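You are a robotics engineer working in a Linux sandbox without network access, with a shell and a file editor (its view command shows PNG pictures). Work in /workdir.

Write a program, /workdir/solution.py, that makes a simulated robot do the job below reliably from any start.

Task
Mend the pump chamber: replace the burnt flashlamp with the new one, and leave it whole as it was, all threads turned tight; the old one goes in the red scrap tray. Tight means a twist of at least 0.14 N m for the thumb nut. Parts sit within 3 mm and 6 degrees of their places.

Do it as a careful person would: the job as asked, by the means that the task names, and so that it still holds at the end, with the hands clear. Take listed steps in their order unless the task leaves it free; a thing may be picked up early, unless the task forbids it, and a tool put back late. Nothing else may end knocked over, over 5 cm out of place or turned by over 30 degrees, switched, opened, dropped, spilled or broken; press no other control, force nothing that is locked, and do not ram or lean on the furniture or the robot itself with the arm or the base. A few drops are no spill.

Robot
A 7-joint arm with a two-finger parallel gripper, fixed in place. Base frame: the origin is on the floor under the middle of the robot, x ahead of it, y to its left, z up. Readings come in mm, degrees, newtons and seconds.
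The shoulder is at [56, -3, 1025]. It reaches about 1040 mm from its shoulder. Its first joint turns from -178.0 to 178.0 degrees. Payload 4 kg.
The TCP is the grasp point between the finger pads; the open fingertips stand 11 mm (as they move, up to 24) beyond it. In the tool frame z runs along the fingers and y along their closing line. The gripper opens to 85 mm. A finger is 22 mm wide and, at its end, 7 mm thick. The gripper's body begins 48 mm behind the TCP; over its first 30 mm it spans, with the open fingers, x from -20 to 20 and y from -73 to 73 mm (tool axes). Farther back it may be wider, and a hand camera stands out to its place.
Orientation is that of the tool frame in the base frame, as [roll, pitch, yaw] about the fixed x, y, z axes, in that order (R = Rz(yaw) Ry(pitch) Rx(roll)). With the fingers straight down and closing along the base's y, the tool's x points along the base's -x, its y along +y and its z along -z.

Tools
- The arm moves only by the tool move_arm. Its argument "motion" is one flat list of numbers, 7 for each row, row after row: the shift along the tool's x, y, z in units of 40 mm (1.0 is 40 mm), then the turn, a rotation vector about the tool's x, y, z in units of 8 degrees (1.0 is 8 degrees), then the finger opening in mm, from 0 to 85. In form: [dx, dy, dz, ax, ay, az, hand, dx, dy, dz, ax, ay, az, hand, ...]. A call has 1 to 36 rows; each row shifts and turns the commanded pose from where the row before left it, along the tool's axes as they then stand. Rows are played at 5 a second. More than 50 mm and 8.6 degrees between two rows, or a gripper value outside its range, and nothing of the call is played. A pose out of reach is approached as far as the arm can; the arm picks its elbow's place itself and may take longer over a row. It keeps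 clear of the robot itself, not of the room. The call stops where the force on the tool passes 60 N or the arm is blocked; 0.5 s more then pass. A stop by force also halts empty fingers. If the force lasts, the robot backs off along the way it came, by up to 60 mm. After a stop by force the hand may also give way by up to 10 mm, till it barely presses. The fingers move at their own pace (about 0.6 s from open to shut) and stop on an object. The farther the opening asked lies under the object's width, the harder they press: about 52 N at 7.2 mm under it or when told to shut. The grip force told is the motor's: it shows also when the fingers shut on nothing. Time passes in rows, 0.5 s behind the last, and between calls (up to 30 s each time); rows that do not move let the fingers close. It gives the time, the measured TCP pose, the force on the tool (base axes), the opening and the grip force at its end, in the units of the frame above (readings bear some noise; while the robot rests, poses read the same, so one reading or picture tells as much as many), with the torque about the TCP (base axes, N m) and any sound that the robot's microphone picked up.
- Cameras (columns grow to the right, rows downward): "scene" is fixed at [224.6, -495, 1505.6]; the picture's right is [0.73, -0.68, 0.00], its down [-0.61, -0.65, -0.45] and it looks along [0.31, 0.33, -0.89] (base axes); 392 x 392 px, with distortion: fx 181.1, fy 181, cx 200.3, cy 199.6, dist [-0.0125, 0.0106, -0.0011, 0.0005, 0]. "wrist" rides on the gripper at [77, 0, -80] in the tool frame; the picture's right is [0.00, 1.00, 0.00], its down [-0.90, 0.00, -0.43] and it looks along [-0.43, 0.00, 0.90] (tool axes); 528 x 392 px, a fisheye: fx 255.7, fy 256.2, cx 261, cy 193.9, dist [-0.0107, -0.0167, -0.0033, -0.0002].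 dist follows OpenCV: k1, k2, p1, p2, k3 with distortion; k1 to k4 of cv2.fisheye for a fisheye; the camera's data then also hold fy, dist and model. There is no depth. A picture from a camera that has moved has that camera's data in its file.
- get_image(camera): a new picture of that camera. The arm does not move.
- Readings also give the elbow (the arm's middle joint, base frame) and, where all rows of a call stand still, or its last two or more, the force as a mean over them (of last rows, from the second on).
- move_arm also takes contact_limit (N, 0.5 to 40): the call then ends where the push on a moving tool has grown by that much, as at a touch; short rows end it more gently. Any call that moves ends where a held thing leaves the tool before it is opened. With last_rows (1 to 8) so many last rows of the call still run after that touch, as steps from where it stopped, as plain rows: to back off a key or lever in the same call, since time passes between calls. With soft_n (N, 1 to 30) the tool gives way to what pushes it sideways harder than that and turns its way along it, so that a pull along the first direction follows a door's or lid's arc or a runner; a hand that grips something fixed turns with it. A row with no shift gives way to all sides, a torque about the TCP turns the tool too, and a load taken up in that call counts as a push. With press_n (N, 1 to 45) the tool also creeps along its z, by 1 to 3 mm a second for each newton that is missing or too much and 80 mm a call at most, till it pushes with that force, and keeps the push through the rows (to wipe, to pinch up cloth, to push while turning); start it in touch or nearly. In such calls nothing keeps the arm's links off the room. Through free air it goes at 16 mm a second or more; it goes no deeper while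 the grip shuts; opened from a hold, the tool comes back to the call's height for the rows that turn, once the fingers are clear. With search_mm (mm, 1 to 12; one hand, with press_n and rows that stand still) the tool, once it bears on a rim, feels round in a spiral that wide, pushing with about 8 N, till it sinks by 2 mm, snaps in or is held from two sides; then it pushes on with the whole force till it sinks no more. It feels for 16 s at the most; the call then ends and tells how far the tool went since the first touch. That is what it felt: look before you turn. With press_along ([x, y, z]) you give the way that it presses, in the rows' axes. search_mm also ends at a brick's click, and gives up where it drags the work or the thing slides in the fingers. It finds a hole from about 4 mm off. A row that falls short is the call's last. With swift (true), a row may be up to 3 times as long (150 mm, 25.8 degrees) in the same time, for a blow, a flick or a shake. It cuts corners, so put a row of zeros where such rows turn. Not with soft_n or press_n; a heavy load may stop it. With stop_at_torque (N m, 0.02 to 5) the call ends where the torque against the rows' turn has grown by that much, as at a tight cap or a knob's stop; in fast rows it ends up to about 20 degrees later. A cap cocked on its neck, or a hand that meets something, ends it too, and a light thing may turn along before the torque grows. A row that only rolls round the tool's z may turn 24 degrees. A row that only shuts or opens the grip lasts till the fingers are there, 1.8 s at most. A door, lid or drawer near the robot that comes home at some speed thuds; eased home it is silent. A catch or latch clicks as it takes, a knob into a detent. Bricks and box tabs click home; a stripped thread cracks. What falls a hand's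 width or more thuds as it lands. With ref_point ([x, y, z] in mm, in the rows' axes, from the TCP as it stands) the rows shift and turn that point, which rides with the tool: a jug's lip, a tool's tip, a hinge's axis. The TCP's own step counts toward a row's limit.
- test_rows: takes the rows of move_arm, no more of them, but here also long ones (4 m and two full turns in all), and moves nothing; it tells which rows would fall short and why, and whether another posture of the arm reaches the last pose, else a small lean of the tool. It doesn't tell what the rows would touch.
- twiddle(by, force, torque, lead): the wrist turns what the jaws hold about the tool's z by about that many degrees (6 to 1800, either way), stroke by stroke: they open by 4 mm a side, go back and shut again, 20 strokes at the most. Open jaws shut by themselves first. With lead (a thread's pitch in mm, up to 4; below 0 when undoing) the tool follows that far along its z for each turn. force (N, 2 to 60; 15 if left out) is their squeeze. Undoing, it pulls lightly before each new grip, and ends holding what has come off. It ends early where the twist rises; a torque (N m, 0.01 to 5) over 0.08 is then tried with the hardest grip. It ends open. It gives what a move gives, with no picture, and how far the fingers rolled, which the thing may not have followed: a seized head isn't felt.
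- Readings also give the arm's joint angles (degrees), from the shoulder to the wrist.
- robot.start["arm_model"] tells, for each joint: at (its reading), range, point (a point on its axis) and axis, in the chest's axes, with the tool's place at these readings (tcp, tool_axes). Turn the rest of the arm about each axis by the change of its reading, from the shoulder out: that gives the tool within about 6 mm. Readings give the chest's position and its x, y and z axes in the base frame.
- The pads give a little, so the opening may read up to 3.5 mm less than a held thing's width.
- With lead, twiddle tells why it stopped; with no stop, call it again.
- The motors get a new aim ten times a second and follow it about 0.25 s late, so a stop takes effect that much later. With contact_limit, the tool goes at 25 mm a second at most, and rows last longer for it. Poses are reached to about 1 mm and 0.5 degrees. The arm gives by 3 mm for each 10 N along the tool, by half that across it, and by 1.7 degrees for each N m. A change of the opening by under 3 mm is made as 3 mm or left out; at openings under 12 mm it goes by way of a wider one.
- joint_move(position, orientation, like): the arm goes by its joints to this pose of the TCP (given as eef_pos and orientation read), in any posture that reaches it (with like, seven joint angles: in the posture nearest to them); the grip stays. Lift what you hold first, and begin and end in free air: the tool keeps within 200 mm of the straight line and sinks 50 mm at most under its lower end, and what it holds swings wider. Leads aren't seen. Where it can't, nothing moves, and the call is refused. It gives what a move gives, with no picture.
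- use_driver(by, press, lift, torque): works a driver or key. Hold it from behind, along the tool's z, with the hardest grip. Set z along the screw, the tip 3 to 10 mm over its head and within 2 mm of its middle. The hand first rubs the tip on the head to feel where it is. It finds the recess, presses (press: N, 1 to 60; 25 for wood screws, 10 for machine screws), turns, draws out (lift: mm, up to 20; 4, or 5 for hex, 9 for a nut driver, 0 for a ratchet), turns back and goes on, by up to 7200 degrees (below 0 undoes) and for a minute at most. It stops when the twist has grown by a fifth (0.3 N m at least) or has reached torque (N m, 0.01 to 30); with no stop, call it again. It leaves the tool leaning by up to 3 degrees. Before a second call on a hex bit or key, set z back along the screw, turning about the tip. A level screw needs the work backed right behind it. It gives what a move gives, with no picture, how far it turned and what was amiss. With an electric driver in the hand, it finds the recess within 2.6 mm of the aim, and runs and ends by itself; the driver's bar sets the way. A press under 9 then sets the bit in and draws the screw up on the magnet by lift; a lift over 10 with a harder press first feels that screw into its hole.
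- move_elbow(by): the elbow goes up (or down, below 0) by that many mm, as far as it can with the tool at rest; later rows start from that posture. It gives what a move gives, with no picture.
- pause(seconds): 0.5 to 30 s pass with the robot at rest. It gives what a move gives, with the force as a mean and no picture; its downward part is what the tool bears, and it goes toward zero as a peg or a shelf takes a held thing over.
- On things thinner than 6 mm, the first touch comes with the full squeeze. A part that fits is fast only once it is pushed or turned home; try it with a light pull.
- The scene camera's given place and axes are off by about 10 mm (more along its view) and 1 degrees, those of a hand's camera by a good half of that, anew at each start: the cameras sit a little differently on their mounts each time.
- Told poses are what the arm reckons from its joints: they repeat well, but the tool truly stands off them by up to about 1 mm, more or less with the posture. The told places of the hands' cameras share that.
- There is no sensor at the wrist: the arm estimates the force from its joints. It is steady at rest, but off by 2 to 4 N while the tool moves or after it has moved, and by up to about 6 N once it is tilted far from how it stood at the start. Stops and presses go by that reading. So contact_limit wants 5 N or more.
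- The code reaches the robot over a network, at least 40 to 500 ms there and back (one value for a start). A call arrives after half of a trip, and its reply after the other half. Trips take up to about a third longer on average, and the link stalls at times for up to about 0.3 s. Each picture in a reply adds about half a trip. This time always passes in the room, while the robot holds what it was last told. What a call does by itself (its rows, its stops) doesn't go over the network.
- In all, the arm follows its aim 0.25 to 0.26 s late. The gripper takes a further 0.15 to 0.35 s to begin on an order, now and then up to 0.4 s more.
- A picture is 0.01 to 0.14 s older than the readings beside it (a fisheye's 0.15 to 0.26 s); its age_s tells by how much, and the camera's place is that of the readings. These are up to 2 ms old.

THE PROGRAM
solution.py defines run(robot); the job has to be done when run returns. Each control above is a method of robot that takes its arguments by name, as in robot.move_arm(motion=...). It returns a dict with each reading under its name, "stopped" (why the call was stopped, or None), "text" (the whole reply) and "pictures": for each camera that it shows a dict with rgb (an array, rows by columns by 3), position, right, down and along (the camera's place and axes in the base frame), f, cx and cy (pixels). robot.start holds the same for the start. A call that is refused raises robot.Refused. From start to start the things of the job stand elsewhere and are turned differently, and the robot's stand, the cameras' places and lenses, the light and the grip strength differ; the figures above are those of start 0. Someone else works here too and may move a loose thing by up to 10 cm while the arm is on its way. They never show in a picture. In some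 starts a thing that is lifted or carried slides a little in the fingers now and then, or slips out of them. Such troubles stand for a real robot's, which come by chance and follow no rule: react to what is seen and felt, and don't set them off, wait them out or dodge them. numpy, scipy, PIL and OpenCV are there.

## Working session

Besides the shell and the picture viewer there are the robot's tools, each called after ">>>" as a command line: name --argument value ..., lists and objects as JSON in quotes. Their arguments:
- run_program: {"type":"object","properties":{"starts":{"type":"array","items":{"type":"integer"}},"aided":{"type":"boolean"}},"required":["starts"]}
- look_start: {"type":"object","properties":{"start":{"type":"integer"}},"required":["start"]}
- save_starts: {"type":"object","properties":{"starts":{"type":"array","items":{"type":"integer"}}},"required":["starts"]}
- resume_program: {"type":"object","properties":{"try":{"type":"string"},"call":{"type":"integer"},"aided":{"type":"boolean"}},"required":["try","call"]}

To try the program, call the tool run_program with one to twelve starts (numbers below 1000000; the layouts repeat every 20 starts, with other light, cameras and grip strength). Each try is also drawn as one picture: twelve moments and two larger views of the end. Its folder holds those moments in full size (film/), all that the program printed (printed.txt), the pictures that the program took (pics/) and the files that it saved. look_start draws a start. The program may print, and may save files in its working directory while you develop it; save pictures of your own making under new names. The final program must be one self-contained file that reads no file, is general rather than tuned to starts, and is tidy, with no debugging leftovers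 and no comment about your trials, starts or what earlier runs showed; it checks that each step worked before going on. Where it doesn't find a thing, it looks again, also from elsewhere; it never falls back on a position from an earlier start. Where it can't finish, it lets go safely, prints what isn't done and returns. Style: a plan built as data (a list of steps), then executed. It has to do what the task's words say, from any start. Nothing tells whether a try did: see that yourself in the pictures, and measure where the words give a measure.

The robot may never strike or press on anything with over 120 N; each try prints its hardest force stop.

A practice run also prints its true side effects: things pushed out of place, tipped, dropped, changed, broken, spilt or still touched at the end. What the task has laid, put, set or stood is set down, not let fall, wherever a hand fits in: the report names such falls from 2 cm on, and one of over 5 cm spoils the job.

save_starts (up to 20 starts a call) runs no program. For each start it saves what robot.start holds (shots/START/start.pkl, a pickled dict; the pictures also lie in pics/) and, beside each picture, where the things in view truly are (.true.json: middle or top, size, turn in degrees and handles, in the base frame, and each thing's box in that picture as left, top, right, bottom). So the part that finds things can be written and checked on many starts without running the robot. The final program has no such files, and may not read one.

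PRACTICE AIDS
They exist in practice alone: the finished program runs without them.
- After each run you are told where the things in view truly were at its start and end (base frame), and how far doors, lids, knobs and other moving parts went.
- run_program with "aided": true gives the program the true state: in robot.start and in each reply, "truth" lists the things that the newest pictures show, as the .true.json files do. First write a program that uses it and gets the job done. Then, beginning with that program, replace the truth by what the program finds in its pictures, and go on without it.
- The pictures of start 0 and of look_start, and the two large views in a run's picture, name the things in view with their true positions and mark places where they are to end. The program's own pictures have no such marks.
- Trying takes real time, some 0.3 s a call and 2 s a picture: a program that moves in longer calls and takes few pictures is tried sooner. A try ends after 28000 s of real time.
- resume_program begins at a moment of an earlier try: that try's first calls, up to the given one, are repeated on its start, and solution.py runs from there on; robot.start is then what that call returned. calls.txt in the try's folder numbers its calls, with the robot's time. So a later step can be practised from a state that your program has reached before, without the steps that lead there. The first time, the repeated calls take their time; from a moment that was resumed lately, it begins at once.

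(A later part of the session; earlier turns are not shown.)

```bash
cd /workdir; cat dev/build.sh; wc -l dev/head.py dev/eye.py dev/job.py dev/probe.py; cat dev/head.py; cat dev/eye.py | head -420
```

```text
#!/bin/bash
# build.sh [dev]
cd /workdir/dev
cat head.py eye.py job.py > ../solution.py
cp ../solution.py sol.py
[ "$1" = dev ] && cat probe.py >> ../solution.py
python -m py_compile ../solution.py && wc -l ../solution.py; rm -rf ../__pycache__
   12 dev/head.py
  427 dev/eye.py
 1205 dev/job.py
   57 dev/probe.py
 1701 total
"""Replaces the flashlamp of a pump chamber.

The hand camera is first calibrated on the chamber itself. Each thing is then found by laying its outline on the
pictures, the chamber is taken apart and put together again in the order of PLAN, and each step is checked by sight,
touch or sound, and tried afresh if it went wrong. Lengths are in mm, angles in degrees, forces in N.
"""
import functools
import itertools
import re
from dataclasses import dataclass, replace
from typing import Callable

import cv2
import numpy as np
from scipy import ndimage
from scipy.spatial import ConvexHull
from scipy.spatial.transform import Rotation


# ------------------------------------------------------------------------------------------------------ geometry

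UP = np.array([0.0, 0.0, 1.0])
DOWN = np.diag([-1.0, 1.0, -1.0])       # the tool's axes when it points straight down
QUARTER_TURNS = Rotation.create_group("O").as_matrix().round()


def turn(vector):
    """The matrix of a rotation vector given in degrees."""
    return Rotation.from_rotvec(np.asarray(vector, float), degrees=True).as_matrix()


def yawed(angle):
    return turn([0, 0, angle])


def ramp(value, low, high):
    return np.clip((value - low) / (high - low), 0, 1)


def lattice(spans, cell):
    """A grid of points that fills a box, its faces included, at most cell apart."""
    steps = [np.linspace(low, high, int(np.ceil(abs(high - low) / cell)) + 1) for low, high in spans]
    return np.stack(np.meshgrid(*steps, indexing="ij"), -1)


def skin(spans, cell):
    """Points all over the faces of a box."""
    points = lattice(spans, cell)
    inner = np.zeros(points.shape[:3], bool)
    inner[1:-1, 1:-1, 1:-1] = True
    return points[~inner]


def run_along(corners):
    """How far along a line each of its corners lies."""
    return np.r_[0, np.linalg.norm(np.diff(corners, axis=0), axis=1).cumsum()]


def spread_along(corners, count):
    """So many points, evenly spaced along a line with corners."""
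    run = run_along(corners)
    return np.column_stack([np.interp(np.linspace(0, run[-1], count), run, values) for values in np.transpose(corners)])


class Pose:
    def __init__(self, position, axes=np.eye(3)):
        self.p, self.R = np.array(position, float), np.array(axes, float)

    def __matmul__(self, other):
        return Pose(self.place(other.p), self.R @ other.R)

    def place(self, points):
        return np.asarray(points, float) @ self.R.T + self.p

    def local(self, points):
        return (np.asarray(points, float) - self.p) @ self.R

    def inverse(self):
        return Pose(-self.p @ self.R, self.R.T)

    def nudged(self, step):
        """This pose after a shift (mm) and a turn (degrees) along its own axes."""
        return self @ Pose(step[:3], turn(step[3:]))

    def raised(self, height):
        return Pose(self.p + [0, 0, height], self.R)

    def squared_to(self, direction):
        """This pose turned the least that lays one of its axes along a direction."""
        along = direction @ self.R
        nearest = np.abs(along).argmax()
        swing = np.cross(self.R[:, nearest] * np.sign(along[nearest]), direction)
        sine = np.linalg.norm(swing) + 1e-12
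        return Pose(self.p, turn(swing / sine * np.degrees(np.arcsin(sine))) @ self.R)

    def step_to(self, other):
        """The shift and turn that nudged needs to make the other pose of this one."""
        return np.r_[self.local(other.p), Rotation.from_matrix(self.R.T @ other.R).as_rotvec(degrees=True)]

    @property
    def yaw(self):
        return np.degrees(np.arctan2(self.R[1, 0], self.R[0, 0]))

    @property
    def tilt(self):
        return np.degrees(np.arccos(np.clip(self.R[2, 2], -1, 1)))


# -------------------------------------------------------------------------------------------------------- seeing


def hue_mask(rgb, hue, spread, saturation, value):
    """How surely (0 to 1) each colour is of the given hue and at least so strong and bright."""
    hsv = cv2.cvtColor(np.asarray(rgb, np.float32).reshape(-1, 1, 3), cv2.COLOR_RGB2HSV).reshape(rgb.shape)
    off = np.abs((hsv[..., 0] - hue + 180) % 360 - 180)
    return (ramp(off, spread + 4, spread) * ramp(hsv[..., 1], saturation - 0.1, saturation)
            * ramp(hsv[..., 2], 0.7 * value, value))


class Shot:
    """A white-balanced picture of the hand camera with its geometry."""

    def __init__(self, picture, mount, tool, opening):
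        rgb = picture["rgb"].astype(np.float32)
        pixels = rgb[::4, ::4].reshape(-1, 3)
        pixels = pixels[(pixels.min(1) > 30) & (pixels.max(1) < 240)]
        gain = np.ones(3)
        for limit in (0.4, 0.25, 0.15):
            scaled = pixels * gain
            grey = scaled[np.ptp(scaled, axis=1) < limit * scaled.max(1)].mean(0)
            gain *= grey.mean() / grey
        balanced, blown_out = rgb * gain, ramp(rgb, 238, 252)
        self.rgb = (balanced + blown_out * (balanced.max(-1, keepdims=True) - balanced)).astype(np.float32)
        axes = np.column_stack([picture["right"], picture["down"], picture["along"]])
        self.told = Pose(picture["position"], Rotation.from_matrix(axes).as_matrix())
        self.mount, self.tool, self.fingers = mount, tool, finger_solids(opening)
        self.focal = np.array([picture["f"], picture["fy"]], float)
        self.centre = np.array([picture["cx"], picture["cy"]], float)
        self.dist = np.array(picture["dist"], float)

    @property
    def camera(self):
        return self.told.nudged(self.mount)

    def project(self, points, camera=None):
        q = (camera or self.camera).local(points)
        radius = np.hypot(q[..., 0], q[..., 1]) + 1e-9
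        angle = np.minimum(np.arctan2(radius, q[..., 2]), 1.5)
        scale = angle * np.polyval(np.r_[self.dist[::-1], 1], angle ** 2) / radius
        return q[..., :2] * scale[..., None] * self.focal + self.centre

    def shows(self, points):
        """Which points lie in the picture and are not hidden by the hand."""
        pixels, (rows, columns) = self.project(points), self.rgb.shape[:2]
        seen = (pixels > 3).all(-1) & (pixels < [columns - 4, rows - 4]).all(-1)
        seen &= np.linalg.norm(pixels - self.centre, axis=-1) < columns / 2 - 9
        eye, points = self.tool.local(self.camera.p), self.tool.local(points)
        for finger in self.fingers:
            seen &= finger.entry(eye, points) > 1
        return seen

    def sample(self, pixels):
        pixels = pixels.astype(np.float32)
        return cv2.remap(self.rgb, pixels[..., 0], pixels[..., 1], cv2.INTER_CUBIC, borderMode=cv2.BORDER_REPLICATE)


class Paint:
    """A surface's colour: mixes of red, green and blue in which it stands out, and the range of its hue."""

    def __init__(self, mixes, *shade):
        self.mixes, self.shade = np.array(mixes, np.float32).reshape(-1, 3), shade

    def mask(self, rgb):
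        return hue_mask(rgb, *self.shade)


BLUE = Paint((-1, 0, 1), 214, 14, 0.35, 22)
YELLOW = Paint((0.5, 0.5, -1), 52, 14, 0.25, 60)
GOLD = Paint((0.5, 0.5, -1), 45, 13, 0.3, 25)
COPPER = Paint((1, -0.3, -0.7), 21, 9, 0.4, 30)
RED = Paint((1, -0.5, -0.5), 0, 9, 0.4, 50)
DARK = Paint((-1 / 3, -1 / 3, -1 / 3))
GLASS = Paint((-1.4, 0.1, 1.6))
STEEL = Paint((1.5, 0, -1.5))
SOOT = Paint([(-0.6, 0, 0), (2, 0, -2)])


def glare(rgb):
    """How much each colour is that of a yellow or red metal with the light shining off it."""
    red, green, blue = np.moveaxis(rgb, -1, 0)
    return ramp(red, 225, 245) * ramp(red - blue, 15, 45) * ramp(green - blue, 10, 25)


def sooty(rgb):
    warmth = rgb[..., 0] - rgb[..., 2]
    return ramp(rgb[..., 0], 190, 140) * ramp(warmth, 3, 9) * ramp(warmth, 70, 35)


def any_of(*colours):
    return lambda rgb: np.max([colour(rgb) for colour in colours], 0)


class Solid:
    """A convex prism: an anticlockwise outline drawn out along one axis."""

    def __init__(self, outline, low, high, paint=None, axis=2):
        outline = np.array(outline, float)
        n = len(outline)
        side = np.roll(outline, -1, 0) - outline
        side = np.c_[side[:, 1], -side[:, 0], np.zeros(n)] / np.linalg.norm(side, axis=1, keepdims=True)
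        points = np.vstack([np.c_[outline, np.full(n, z)] for z in (low, high)])
        self.points = np.roll(points, axis + 1, 1)
        self.normals = np.roll(np.vstack([side, [0, 0, -1], [0, 0, 1]]), axis + 1, 1)
        self.offsets = (self.points @ self.normals.T).max(0)
        self.edges = np.array([edge for i in range(n) for edge in (
            (i, (i + 1) % n, i, n), (n + i, n + (i + 1) % n, i, n + 1), (i, n + i, (i - 1) % n, i))])
        self.paint = paint

    def holds(self, points):
        return (points @ self.normals.T <= self.offsets).all(-1)

    def entry(self, eye, points):
        """At what share of the way from the eye to each point its ray enters the solid (inf: never)."""
        speed = (points - eye) @ self.normals.T
        share = (self.offsets - self.normals @ eye) / np.where(np.abs(speed) < 1e-9, 1e-9, speed)
        enter = np.where(speed < 0, share, 0).max(-1)
        return np.where(enter < np.where(speed >= 0, share, np.inf).min(-1), enter, np.inf)

    def rim(self, eye, spacing):
        """Points on the outline that the eye sees, with the directions along it and out of it."""
        facing = self.normals @ eye > self.offsets
        points, along, outward = [], [], []
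        for a, b, one, other in self.edges[facing[self.edges[:, 2]] != facing[self.edges[:, 3]]]:
            edge = self.points[b] - self.points[a]
            length = np.linalg.norm(edge)
            if length < 0.6:
                continue
            n = max(1, int(length / spacing))
            out = np.cross(edge, self.points[a] - eye)
            out *= np.sign(out @ (self.normals[one] + self.normals[other])) / np.linalg.norm(out)
            points.append(self.points[a] + edge * ((np.arange(n) + 0.5) / n)[:, None])
            along += [edge / length] * n
            outward += [out] * n
        return np.vstack(points), np.array(along), np.array(outward)


def box(x, y, z, paint=None):
    (x0, x1), (y0, y1), (z0, z1) = [(-v / 2, v / 2) if np.isscalar(v) else sorted(v) for v in (x, y, z)]
    return Solid([(x0, y0), (x1, y0), (x1, y1), (x0, y1)], z0, z1, paint)


def rod(diameter, low, high, paint=None, axis=2, centre=(0, 0)):
    angles = np.arange(20) * np.pi / 10
    return Solid(np.c_[np.cos(angles), np.sin(angles)] * diameter * 0.503 + centre, low, high, paint, axis)


def channel(length, width, height, wall, roof, paint):
    return [box(length, width, (height / 2 - roof, height / 2), paint)] + [
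        box(length, (s * width / 2, s * (width / 2 - wall)), height, paint) for s in (-1, 1)]


def fingertip(opening):
    """How far the fingertips stand beyond the TCP."""
    return np.interp(opening, [20, 40, 57, 72, 85], [24, 22.5, 19.7, 16, 11])


def finger_solids(opening):
    tip, half = fingertip(opening), opening / 2
    return [box(70, 90, (-90, -50))] + [solid for s in (-1, 1) for solid in (
        box(24, (s * (half + 1.5), s * (half + 13)), (tip - 40, tip + 1)),
        box(40, (s * (half + 1.5), s * 75), (-70, tip - 34)))]


def outline(shot, solids, pose, spacing=2.5):
    """The points of a thing's outline that a shot shows: in the thing's axes, in pixels, their normals, paints."""
    eye = pose.local(shot.camera.p)
    found = []
    for solid in solids:
        if solid.paint is None:
            continue
        points, along, outward = solid.rim(eye, spacing)
        seen = shot.shows(pose.place(points))
        for other in solids:
            if other is not solid:
                entry = other.entry(eye, points + outward * 0.6)
                seen &= np.isinf(entry) if other.paint is solid.paint else entry > 0.99
        pixels, ahead, beside = [shot.project(pose.place(points + d * 0.5)) for d in (0, along, outward)]
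        normals = (ahead - pixels) @ [[0, 1], [-1, 0]]
        normals *= np.sign((normals * (beside - pixels)).sum(1, keepdims=True))
        normals /= np.linalg.norm(normals, axis=1, keepdims=True) + 1e-9
        if seen.any():
            found.append((points[seen], pixels[seen], normals[seen], solid.paint))
    return found


def match_edges(shot, solids, pose, reach):
    """Seeks the colour edge within reach (pixels) of each outline point."""
    steps = np.arange(-reach - 2.5, reach + 2.6, 0.5)
    matches = []
    for points, pixels, normals, paint in outline(shot, solids, pose):
        line = pixels[:, None] + steps[:, None] * normals[:, None]
        colours = np.mean([shot.sample(line + k * normals[:, None, ::-1] * [1, -1]) for k in (-1, 0, 1)], 0)
        level = colours @ paint.mixes.T
        fall = np.maximum(level[:, 3:-5] + level[:, 2:-6] - level[:, 5:-3] - level[:, 6:-2], 0).max(-1) / 2
        score = fall[:, 1:-1] * (fall[:, 1:-1] >= np.maximum(fall[:, :-2], fall[:, 2:]))
        if paint.shade:
            mask = paint.mask(colours)
            score = score * mask[:, 1:-9] * (1 - 0.9 * mask[:, 10:])
        best = np.argmax(np.minimum(score, 25 + 0.2 * score) * np.exp(-(steps[5:-5] / reach) ** 2), 1)
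        rows = np.arange(len(best))
        before, peak, after = [fall[rows, best + k] for k in range(3)]
        offset = steps[best + 5] + np.clip(0.25 * (after - before) / np.maximum(2 * peak - before - after, 1e-3), -1, 1)
        matches.append((points, pixels + offset[:, None] * normals, normals, ramp(score[rows, best], 4, 20)))
    return [np.concatenate(column) for column in zip(*matches)]


def settle(residuals, state, sigma, weights, scale):
    """Robust least squares; sigma holds how far each unknown is expected to lie from zero."""
    state = state.copy()
    free = np.flatnonzero(sigma)
    for _ in range(4):
        error = residuals(state)
        slopes = np.column_stack([residuals(state + 0.02 * np.eye(len(state))[i]) - error for i in free]) / 0.02
        weighted = slopes.T * weights / (1 + (error / scale) ** 2) ** 2
        prior = 1 / sigma[free] ** 2
        state[free] -= np.linalg.solve(weighted @ slopes + np.diag(prior), weighted @ error + prior * state[free])
    return state


def fit(shots, solids, guess, sigma, reaches=(8, 4, 2, 1.5), calibrate=False):
    """Lays a thing's outline on the shots. Gives its pose and the share of the outline that lies on an edge.

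    The share is taken for its ends and for its sides, and the lesser counts. With calibrate, the camera's seat on
    its mount is fitted too.
    """
    mount = shots[0].mount
    state = np.r_[np.zeros(6), mount]
    sigma = np.r_[sigma, np.multiply([6, 6, 6, 1, 1, 1], calibrate)]

    def residuals(state):
        pose = guess.nudged(state[:6])
        return np.concatenate([((shot.project(pose.place(points), shot.told.nudged(state[6:])) - pixels)
                                * normals).sum(1) for shot, (points, pixels, normals, _) in matches])

    for reach in reaches:
        matches = [(shot, match_edges(shot, solids, guess.nudged(state[:6]), reach)) for shot in shots]
        matches = [(shot, match) for shot, match in matches if match]
        if not matches:
            return guess, 0.0
        weights = np.concatenate([match[3] for _, match in matches])
        state = settle(residuals, state, sigma, weights, 0.8 * reach)
        mount[:] = state[6:]
    error = residuals(state)
    on_edge = (weights > 0.2) & (np.abs(error) < 1.2)
    level_axes = np.argsort(np.abs(guess.R[2]))[:2]
    leverage = [(residuals(state + np.eye(12)[axis]) - error) ** 2 + 1e-9 for axis in level_axes]
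    return guess.nudged(state[:6]), min(np.average(on_edge, weights=share) for share in leverage)


def evidence(shots, solids, pose):
    """How many points of a thing's outline lie on an edge, less half of those that do not."""
    total = 0
    for shot in shots:
        match = match_edges(shot, solids, pose, 1.5)
        if match:
            points, pixels, normals, weights = match
            error = ((shot.project(pose.place(points)) - pixels) * normals).sum(1)
            total += np.where((weights > 0.2) & (np.abs(error) < 1), 1, -0.5).sum()
    return total


def seek(shots, face, colour, centre, radius, levels):
    """Level poses near centre at which all shots show a patch of this colour, the likeliest first.

    The face gives the patch's length, its width and its height over the thing's middle.
    """
    length, width, rise = face
    cell = max(2.0, width / 12)
    border = max(6.0, 2 * cell)

    def grid(span):
        steps = np.arange(-int(span / cell), int(span / cell) + 1) * cell
        return np.stack(np.meshgrid(steps, steps, [0.0]), -1)[:, :, 0]

    offsets, patch = grid(radius + length / 2 + border), grid(np.hypot(length, width) / 2 + border)
    stencils = {}
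    for yaw in range(0, 180, 4 if length > 4 * width else 10):
        beyond = (np.abs(patch @ yawed(yaw))[..., :2] - [length / 2, width / 2]).max(-1)
        face, ring = beyond < 0, (beyond > 1) & (beyond < 1 + border)
        stencils[yaw] = (face / face.sum() - ring / ring.sum()).astype(np.float32)
    best = np.zeros(offsets.shape)
    for level in levels:
        points = offsets + [centre[0], centre[1], level + rise]
        plans = [np.where(shot.shows(points), colour(shot.sample(shot.project(points))), np.nan) for shot in shots]
        plan = np.nan_to_num(np.fmin.reduce(plans)).astype(np.float32)
        for yaw, stencil in stencils.items():
            score = cv2.filter2D(plan, -1, stencil)
            better = score > best[..., 0]
            best[better, 0], best[better, 1:] = score[better], (level, yaw)
    scores = best[..., 0] * (np.linalg.norm(offsets, axis=-1) < radius)
    poses = []
    while scores.max() > 0.15 and len(poses) < 8:
        at = np.unravel_index(scores.argmax(), scores.shape)
        poses.append(Pose(offsets[at] + [centre[0], centre[1], best[at][1]], yawed(best[at][2])))
        apart = np.abs((offsets - offsets[at]) @ poses[-1].R)
        scores[(apart[..., 0] < 0.7 * length) & (apart[..., 1] < width)] = 0
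    return poses


def carve(shots, colour, grid):
    """How surely each point of a grid lies within something of this colour, by the two shots that doubt it most."""
    points = grid.reshape(len(grid), -1, 3)
    views = [np.where(shot.shows(points), colour(shot.sample(shot.project(points))), np.nan) for shot in shots]
    return np.nan_to_num(np.sort(views, 0)[:2].mean(0)).reshape(grid.shape[:3])


def tumble(grid, filled, solids, rng, tries=300):
    """Poses, any way up, at which a thing fills what has been carved out of a grid, the likeliest first."""
    hull = ConvexHull(np.vstack([solid.points for solid in solids]))
    size, corner, cell = hull.max_bound - hull.min_bound, grid[0, 0, 0], grid[1, 1, 1] - grid[0, 0, 0]
    cloud = rng.uniform(hull.min_bound - 6, hull.max_bound + 6, (5000, 3))
    beyond = (np.c_[cloud, np.ones(len(cloud))] @ hull.equations.T).max(1)
    probes = np.vstack([cloud[(beyond < -1) & (beyond > -6)][:120], cloud[beyond > 1.5][:120]])

    def score(states):
        places = probes @ turn(-states[:, 3:]) + states[:, None, :3]
        values = ndimage.map_coordinates(filled, np.moveaxis((places - corner) / cell, -1, 0), order=1)
        return values[:, :120].mean(1) - values[:, 120:].mean(1)

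    odds = ndimage.uniform_filter(filled.astype(float), int(size.min() / cell.max())).clip(0).ravel() ** 3 + 1e-12
    states = np.c_[rng.choice(grid.reshape(-1, 3), tries, p=odds / odds.sum()), rng.normal(0, 70, (tries, 3))]
    best = score(states)
```

```bash
cd /workdir; sed -n 420,430p dev/eye.py; sed -n 1,420p dev/job.py
```

```text
    best = score(states)
    for spread in np.geomspace(1, 0.1, 120):
        steps = rng.normal(0, spread, states.shape) * rng.random((tries, 1)) * np.repeat([0.15 * size.max(), 40], 3)
        scores = score(states + steps)
        better = scores > best
        states[better] += steps[better]
        best[better] = scores[better]
    return [Pose(states[i, :3], turn(states[i, 3:])) for i in np.argsort(-best) if best[i] > 0.12]


# ---------------------------------------------------------------------------------------------------- the things


@dataclass(frozen=True, eq=False)
class Grasp:
    """A way to hold a part."""

    pose: Pose              # the tool, in the part's axes
    width: float            # the part's width between the fingers
    opening: float          # the fingers' opening to go round it
    squeeze: float          # the opening asked to hold it
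    depth: float            # how far the hand has to back off to be clear of it
    plain: bool = False     # the grasp from above by which the part is taken out and put in
    risk: float = 0         # how much less sure it is than a deep, square grasp with wide fingers


@dataclass(frozen=True, eq=False)
class Kind:
    """A sort of thing. Its axes lie in its middle: x along it, z up. The fingers close along its y."""

    size: tuple
    solids: list
    colour: Callable        # how much a colour is its own
    grip: float = 0         # the TCP's height over its middle
    opening: float = 0
    squeeze: float = 0
    entry: float = 0        # how far over its seat it is clear of the chamber
    gate: float = 0         # how far over its seat the fit becomes close
    carry: float = 0        # how far over the bench it is kept while it is carried, beyond the usual gap
    waist: float = 0        # how far along its z it is held when it has fallen over
    fallen: list = None     # its solids when it has fallen over, if it needs others then
    hollow: Solid = None    # a space within them that gives the fingers no hold
    round_about: int = None  # the axis about which it is round

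    def sigma(self, *values):
        """How far a pose may be off along and about each axis; turns that change nothing are left out."""
        sigma = np.array(values, float)
        if self.round_about is not None:
            sigma[3 + self.round_about] = 0
        return sigma

    def level_sigma(self, pose, shift, angle):
        """The same for a thing that can only have slid and turned on what bears it."""
        upward = pose.R[2] ** 2
        return self.sigma(*(shift + (0.3 - shift) * upward), *(angle * upward.round(2)))

    def alike(self, pose, other):
        """Whether the thing looks about the same in two poses."""
        along, _, up = (pose.R * other.R).sum(0)
        return np.linalg.norm(pose.p - other.p) < 8 and up > 0.95 and (self.round_about == 2 or abs(along) > 0.97)

    def laid_flat(self, pose, level):
        """A pose tipped onto the nearest face and set on a level."""
        axes = pose.squared_to(UP).R
        return Pose([*pose.p[:2], level + np.abs(axes[2]) @ self.size / 2], axes)

    def plain_grasp(self, angle=0, along=0):
        return Grasp(Pose([along, 0, self.grip], yawed(angle) @ DOWN), self.size[1], self.opening, self.squeeze,
                     self.size[2] / 2 + 36 - self.grip, plain=True, risk=abs(along) / 40)


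def lamp_kind(glass, caps, colour):
    solids = [rod(10, -55, 55, glass, 0), rod(12, -77, -55, caps, 0), rod(12, 55, 77, caps, 0)]
    return Kind((154, 12, 12), solids, colour,
                grip=20, opening=28, squeeze=6, entry=18, gate=6, carry=20, round_about=0)


LABEL = box(85, 28, (24.2, 24.3), YELLOW)
NUT = Kind((22, 22, 21), [rod(20.6, -2.3, 10.2, GOLD), rod(12.4, -10.5, -2.3, GOLD), rod(6.2, 10.3, 10.4, DARK),
                          rod(6.2, -10.7, -10.6, DARK)], any_of(GOLD.mask, glare),
           grip=16.5, opening=36, squeeze=10, entry=18, gate=16, waist=3, round_about=2)
COVER = Kind((216, 57, 48), [box(216, 56.8, (23.9, 24), BLUE), LABEL], any_of(BLUE.mask, YELLOW.mask),
             grip=18, opening=72, squeeze=45, entry=72, gate=23,
             fallen=[box(216, 56.8, 48, BLUE), LABEL], hollow=box(180, 50, (-25, 21)))
HOOD = Kind((96, 40, 40), channel(95.1, 38.8, 39.1, 3.3, 2.1, GOLD), any_of(GOLD.mask, glare),
            grip=23, opening=52, squeeze=30, entry=42, gate=6)
CLIP = Kind((18, 32, 28), channel(17.2, 31.4, 27.6, 4.3, 11.5, COPPER), any_of(COPPER.mask, glare),
            grip=21, opening=44, squeeze=20, entry=20, gate=12)
NEW_LAMP = lamp_kind(GLASS, STEEL, lambda rgb: ramp(rgb.min(-1), 40, 170))
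OLD_LAMP = lamp_kind(SOOT, SOOT, sooty)
TRAY = Kind((200, 90, 22), [box(199, 89, 22, RED)], RED.mask)
LAMPS = (NEW_LAMP, OLD_LAMP)

# The chamber's axes lie in the middle of its shut cover: x along it, y toward the robot.
PARTS = {
    "left nut": (NUT, (99, 0, 34.5)),
    "right nut": (NUT, (-99, 0, 34.5)),
    "cover": (COVER, (0, 0, 0)),
    "hood": (HOOD, (0, 0, -4)),
    "left clip": (CLIP, (65, 0, 4)),
    "right clip": (CLIP, (-65, 0, 4)),
    "burnt lamp": (OLD_LAMP, (0, 0, 0)),
    "new lamp": (NEW_LAMP, (0, 0, 0)),
}
SHUT_CHAMBER = COVER.solids + [rod(22, 24, 45, centre=(x, 0)) for x in (-99, 99)]

# What stands in the way, as x, y, length, width and top: in the axes of the chamber, of the tray and of the new lamp.
FIXTURES = [
    (0, 0, 227, 68, -24), (0, 0, 278, 50, -39), (0, -44, 76, 20, -32), (0, 0, 110, 24, -9),     # base, feet, pipes, bed
    (68.5, 0, 28, 24, 5), (-68.5, 0, 28, 24, 5), (99, 0, 7, 7, 47), (-99, 0, 7, 7, 47),         # holders, studs
    (-180, -110, 16, 16, 56), (-20, -165, 180, 160, 2), (-250, -350, 900, 400, 56),             # post, glasses, optics
]
TRAY_WALLS = [(0, 0, 200, 90, -7), (97, 0, 6, 90, 11), (-97, 0, 6, 90, 11), (0, 42, 200, 6, 11), (0, -42, 200, 6, 11)]
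LAMP_REST = [(0, 0, 172, 52, -19), (70, 0, 28, 26, 4), (-70, 0, 28, 26, 4)]
BENCH_LEVEL = -49.5                     # the bench top, in the chamber's axes
BENCH = ((-470, 125), (-10, 186))       # the stretch of it on which parts are set aside
TRAY_FLOOR, REST_HEIGHT = 4, 19.5       # how far over the bench a lamp lies in the tray and on its rest
THREAD_LENGTH, THREAD_PITCH, NUT_TORQUE = 6, 1, 0.3
TRAVEL_HEIGHT = 112                     # over the bench, for the lowest point of the empty hand
TRAVEL_GAP = 10                         # between hand or load and what they pass over
LANES = (60, 85, 110)                   # how far in front of the chamber a load may be taken past it
SEEN = 0.42                             # the share of an outline that proves a thing to be there

# Places over the chamber from which the camera is calibrated: position, roll from the chamber's x, lean.
CALIBRATION_VIEWS = [
    ((0, 70, 150), 90, (0, 20, 0)), ((0, 20, 140), 45, (0, 0, 0)), ((30, 0, 105), 0, (0, 0, 0)),
    ((0, 40, 105), 90, (0, 0, 0)), ((-30, 0, 105), 180, (0, 0, 0)), ((-20, 0, 100), 90, (25, 10, 0)),
    ((20, 0, 100), 90, (-25, 10, 0)), ((0, 70, 85), 90, (0, 35, 0)),
]
WORKING_VIEWS = [((x, 0, 92), 0, (0, 0, 0)) for x in (99, 20, -60)]

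# Where a part is tried when it bears on something short of its seat: the way its fit is closest, and the other way.
NUDGES = [(0, 0), (0, 0), (0.6, 0), (-0.6, 0), (0, 0.9), (0, -0.9), (1.2, 0), (-1.2, 0), (0.7, 0.9), (-0.7, -0.9),
          (0.7, -0.9), (-0.7, 0.9), (1.8, 0), (-1.8, 0), (0, 1.8), (0, -1.8)]


@dataclass(eq=False)
class Part:
    name: str
    kind: Kind
    seat: Pose = None       # its place in the chamber
    pose: Pose = None       # where it was last seen or set down
    home: Pose = None       # where it belongs when it is not in the chamber, if it has such a place
    lost: bool = False      # it is not at pose, only somewhere near
    handled: bool = False   # it has been in the fingers
    misses: tuple = ()      # the tool poses in which the fingers have failed to take it since it was last held

    @property
    def in_chamber(self):
        return np.linalg.norm((self.pose.p - self.seat.p)[:2]) < 10 and self.pose.tilt < 15

    @property
    def solids(self):
        return self.kind.fallen if self.kind.fallen and self.pose.tilt > 10 else self.kind.solids

    def doubt(self, grasp, pose):
        """How much a grasp of the part in a pose is like those that have failed."""
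        steps = [miss.step_to(pose @ grasp.pose) / [8, 8, 8, 15, 15, 15] for miss in self.misses]
        return sum(6 * np.exp(-step @ step) for step in steps)


class Trouble(Exception):
    """A step did not go as meant and has to be tried afresh."""


class Dropped(Trouble):
    """The held part has left the fingers."""


# ------------------------------------------------------------------------------------------------------- the arm

SHOULDER = np.array([60.0, 0.0, 1025.0])
UPPER_ARM, FOREARM, WRIST_BEHIND_TCP, WRIST_REACH = 420, 314, 310, 720
SURVEY_LEAN = (0, 25, 0)                # points the hand camera straight down


def hand_axes(roll, lean=(0, 0, 0)):
    return yawed(roll) @ DOWN @ turn(lean)


def bearing(position):
    x, y, _ = np.moveaxis(position - SHOULDER, -1, 0)
    return np.degrees(np.arctan2(y, x))


def roll_and_lean(tool, near):
    """A tool pose's roll, counted within half a turn of near, and its lean from straight down."""
    roll = (np.degrees(np.arctan2(-tool.R[0, 1], tool.R[1, 1])) - near + 180) % 360 + near - 180
    return np.r_[roll, Rotation.from_matrix(hand_axes(roll).T @ tool.R).as_rotvec(degrees=True)]


def overreach(tool):
    """How far a tool pose would have to come toward the robot to be within reach."""
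    wrist = tool.p - WRIST_BEHIND_TCP * tool.R[:, 2] - SHOULDER
    return np.hypot(wrist[..., 0], wrist[..., 1]) - np.sqrt(np.maximum(WRIST_REACH ** 2 - wrist[..., 2] ** 2, 0))


def within_reach(tool):
    wrist = tool.place([0, 0, -WRIST_BEHIND_TCP])
    return Pose(tool.p - yawed(bearing(wrist))[:, 0] * max(overreach(tool), 0), tool.R)


def comes_easily(tool):
    """Whether the arm comes down to a leaning tool pose with its elbow up and no joint near its end."""
    wrist = tool.raised(100).p - WRIST_BEHIND_TCP * tool.R[:, 2] - SHOULDER
    span, heading = np.minimum(np.linalg.norm(wrist, axis=-1), WRIST_REACH), bearing(wrist + SHOULDER)
    sag = np.arccos(np.clip((FOREARM ** 2 + span ** 2 - UPPER_ARM ** 2) / (2 * FOREARM * span), -1, 1))
    pitch, toward = np.arcsin(wrist[..., 2] / span) - sag, np.radians(heading)
    forearm = np.stack([np.cos(pitch) * np.cos(toward), np.cos(pitch) * np.sin(toward), np.sin(pitch)], -1)
    roll = (roll_and_lean(tool, 0)[0] - heading) % 360
    return (span > 350) & (overreach(tool.raised(45)) < 0) & (forearm @ tool.R[:, 2] > -0.35) & (abs(roll - 180) < 140)


@functools.lru_cache
def hand_points(opening, sweep=0):
    """Points all over the fingers, knuckles, body, camera and wrist, as they come in along the tool by sweep."""
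    half, tip = opening / 2, fingertip(opening - 16)
    pieces = [((-11, 11), (s * (half - 8), s * (half + 9)), (-14, tip), 6) for s in (-1, 1)]
    pieces += [((-20, 20), (-half - 33, half + 33), (-42, -14), 10), ((-24, 24), (-75, 75), (-85, -42), 12),
               ((25, 105), (-28, 28), (-105, -55), 12), ((-46, 46), (-46, 46), (-350, -85), 16)]
    return np.vstack([skin((x, y, (back - sweep * (back < -14), front)), cell) for x, y, (back, front), cell in pieces])


class Arm:
    def __init__(self, robot):
        self.robot, self.reply = robot, robot.start
        self.opening = 85.0         # the opening asked of the fingers
        self.mount = np.zeros(6)    # how the camera sits off its told place
        self.snaps = 0              # how many clips have been heard to snap

    @property
    def tool(self):
        axes = Rotation.from_euler("xyz", self.reply["orientation"], degrees=True).as_matrix()
        return Pose(self.reply["eef_pos"], axes)

    @property
    def width(self):
        return self.reply["grip_width"]

    @property
    def twisted(self):
        """Whether many turns of the hand have wound the shoulder round toward the end of its range."""
        first, _, third = self.reply["joint angles"][:3]
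        return abs(first) > 100 or abs(third) > 115

    def call(self, control, **arguments):
        """Runs one control and gives why it stopped ("" if it ran to its end)."""
        try:
            self.reply = getattr(self.robot, control)(**arguments)
        except self.robot.Refused as refusal:
            raise Trouble(f"the robot refused a move: {refusal}")
        self.snaps += any(line.startswith("heard") and "snap" in line for line in self.reply["text"].splitlines())
        stopped = self.reply["stopped"] or ""
        if "left the tool" in stopped:
            raise Dropped("it slipped out of the fingers")
        return stopped

    def look(self):
        picture = self.robot.get_image(camera="wrist")["pictures"]["wrist"]
        return Shot(picture, self.mount, self.tool, self.width)

    def play(self, rows, **options):
        """Plays rows of six with the opening asked. Tells whether a contact limit ended them."""
        for first in range(0, len(rows), 36):
            motion = [float(value) for row in rows[first:first + 36] for value in (*row, self.opening)]
            stopped = self.call("move_arm", motion=motion, **options)
            if "as much as was asked" in stopped:
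                return True
            if stopped:
                raise Trouble(f"the arm was {stopped}")
        return False

    def swing_to(self, position):
        """Goes by the joints, with the shoulder unwound, to where the camera looks straight down beside a position."""
        heading = float(bearing(np.array(position)))
        axes = Rotation.from_matrix(hand_axes(180 + heading, SURVEY_LEAN)).as_euler("xyz", degrees=True)
        self.call("joint_move", position=position, orientation=axes.tolist(), like=[heading, 0, 0, 70, 0, 80, 0])

    def line_to(self, goal, step, via=()):
        """The poses along straight moves. A large roll is made upright, and the way that the last joint allows."""
        tool = self.tool
        start = roll_and_lean(tool, 180 + bearing(tool.p) + self.reply["joint angles"][6])
        places, turns = [tool.p, *via, goal.p], [start, roll_and_lean(goal, start[0])]
        if abs(turns[1][0] - start[0]) > 20:
            end = roll_and_lean(goal, 180 + bearing(goal.p))
            turns = [start, start * [1, 0, 0, 0], end * [1, 0, 0, 0], end]
        count = 1 + int(np.ceil(max(run_along(places)[-1] / step, run_along(turns)[-1] / 8, 1)))
        return [Pose(position, hand_axes(angles[0], angles[1:]))
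                for position, angles in zip(spread_along(places, count), spread_along(turns, count))]

    def follow(self, poses, **options):
        rows = [a.step_to(b) / [40, 40, 40, 8, 8, 8] for a, b in zip(poses, poses[1:])]
        return self.play(rows + [np.zeros(6)], **options)

    def is_at(self, goal):
        return np.linalg.norm(self.tool.p - goal.p) < 4

    def go(self, goal, step=35.0, **options):
        """Moves straight to a tool pose, by step mm a row. Tells whether a contact limit stopped it short."""
        for _ in range(3):
            if self.follow(self.line_to(goal, step), **options):
                return True
            if self.is_at(goal):
                return False
        raise Trouble("a place is out of reach")

    def line_up(self, goal):
        """Repeats the last bit of a move until the tool stands closely on the goal."""
        for _ in range(3):
            if np.linalg.norm((self.tool.p - goal.p)[:2]) > 0.35:
                self.go(goal)

    def sink(self, depth, force):
        """Goes slowly straight down. Tells whether it touched with that force."""
        row = np.r_[self.tool.R.T @ [0, 0, -2 / 40], 0, 0, 0]
        return self.play([row] * int(np.ceil(depth / 2)) + [np.zeros(6)], contact_limit=force)

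    def drag(self, shifts, force):
        """Goes through small level shifts while it bears down with a force."""
        rows = [np.r_[self.tool.R.T @ shift / 40, 0, 0, 0] for shift in shifts]
        self.play([np.zeros(6)] * 3 + rows + [np.zeros(6)], press_n=force)

    def set_fingers(self, opening):
        self.opening = opening
        self.play([np.zeros(6)])

    def twiddle(self, **arguments):
        """Turns the thing between the fingers. Gives why that stopped and how far the fingers rolled."""
        stopped = self.call("twiddle", **arguments)
        rolled = re.search(r"fingers rolled: (-?[\d.]+)", self.reply["text"])
        return stopped, abs(float(rolled.group(1))) if rolled else 0.0


# --------------------------------------------------------------------------------------------- room on the bench


class Block:
    """An upright box about a pose (or about many places at once), from low to high over the pose's middle."""

    def __init__(self, pose, length, width, low, high=1000.0, shift=0.0):
        self.axes = yawed(pose.yaw)[:2, :2].T
        self.centre = pose.p[..., :2] + shift * self.axes[0]
        self.half = np.array([length, width]) / 2
        self.low, self.high = pose.p[..., 2].min() + low, pose.p[..., 2].max() + high

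    def gap(self, other):
        if self.low >= other.high or other.low >= self.high:
            return np.inf
        axes = np.vstack([self.axes, other.axes])
        spans = np.abs(axes @ self.axes.T) @ self.half + np.abs(axes @ other.axes.T) @ other.half
        return (np.abs((self.centre - other.centre) @ axes.T) - spans).max(-1)


class Relief:
    """A map of how high things stand on the bench, each widened by a margin."""

    CELL, CELLS = 2, 900

    def __init__(self, blocks, margin, centre, floor):
        self.corner = centre[:2] - self.CELL * self.CELLS / 2
        self.heights = np.full((self.CELLS, self.CELLS), floor, np.float32)
        for block in sorted(blocks, key=lambda block: block.high):
            corners = block.centre + ([[1, 1], [1, -1], [-1, -1], [-1, 1]] * (block.half + margin)) @ block.axes
            cv2.fillConvexPoly(self.heights, self.cells(corners), float(max(block.high, floor)))

    def cells(self, points):
        return ((points[..., :2] - self.corner) / self.CELL + 0.5).astype(np.int32)

    def headroom(self, points):
        """How far a set of points (or each of many sets) could sink."""
        cells = self.cells(points).clip(0, self.CELLS - 1)
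        return (points[..., 2] - self.heights[cells[..., 1], cells[..., 0]]).min(-1)


class Room:
    """Tells how hemmed in the hand is among blocks that stand on a floor."""

    CRAMPED, BLOCKED = 1.5, 4       # beyond these the hand would come close to something, or touch it

    def __init__(self, blocks, centre, floor):
        self.floor = floor
        self.tight, self.near, self.wide = [Relief(blocks, margin, centre, floor) for margin in (1.5, 5, 14)]

    def crowding(self, tool, opening):
        """A cost for coming in along the tool to a pose (or to each of many places) with the fingers so wide."""
        hand = hand_points(opening, sweep=80) @ tool.R.T
        hand = tool.p[..., None, :] + hand[hand[:, 2] < max(self.floor + TRAVEL_HEIGHT - tool.p[..., 2].min(), 0)]
        return (3 * np.maximum(0.5 - self.tight.headroom(hand), 0) + 0.08 * np.clip(2 - self.near.headroom(hand), 0, 20)
                + 0.03 * np.clip(4 - self.wide.headroom(hand), 0, 30))


def body_block(kind, pose):
    """The upright box round a thing, however it lies."""
    x, y, _ = pose.R[:, np.abs(pose.R[2]).round(1).argmin()]
    level = Pose(pose.p, yawed(np.degrees(np.arctan2(y, x))))
    length, width, height = np.abs(level.R.T @ pose.R) @ kind.size
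    return Block(level, length, width, -height / 2, height / 2)


@functools.lru_cache
def body_points(kind, cell=10):
    return skin([(-extent / 2, extent / 2) for extent in kind.size], cell)


def hand_blocks(kind, pose):
    """The room that the open hand takes round a part: fingertips, knuckles, body and camera."""
    return [Block(pose, 24, kind.opening + 26, kind.grip - 24), Block(pose, 40, kind.opening + 66, kind.grip + 14),
            Block(pose, 48, 150, kind.grip + 42), Block(pose, 80, 56, kind.grip + 55, shift=-65)]


def sight_block(kind, pose):
    """The room that has to be free for the camera to see a part's near end."""
    return Block(pose, 30, kind.size[1], 12 - kind.size[2] / 2, shift=-kind.size[0] / 2 - 10)


def least_gap(blocks, others):
    return functools.reduce(np.minimum, (block.gap(other) for block in blocks for other in others), 100.0)


# ------------------------------------------------------------------------------------ freeing and righting a part


@functools.lru_cache
def walled_points(kind, axis):
    """A point for each 2 square mm of a part's middle plane that has a wall to be gripped on either side."""
    half, across = np.array(kind.size) / 2, np.eye(3)[axis]
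    points = lattice([(-extent, extent) for extent in (half - 1) * (1 - across)], 1.4).reshape(-1, 3)
    walls = np.array([points + side * (half - 2) * across for side in (1, -1)])
```

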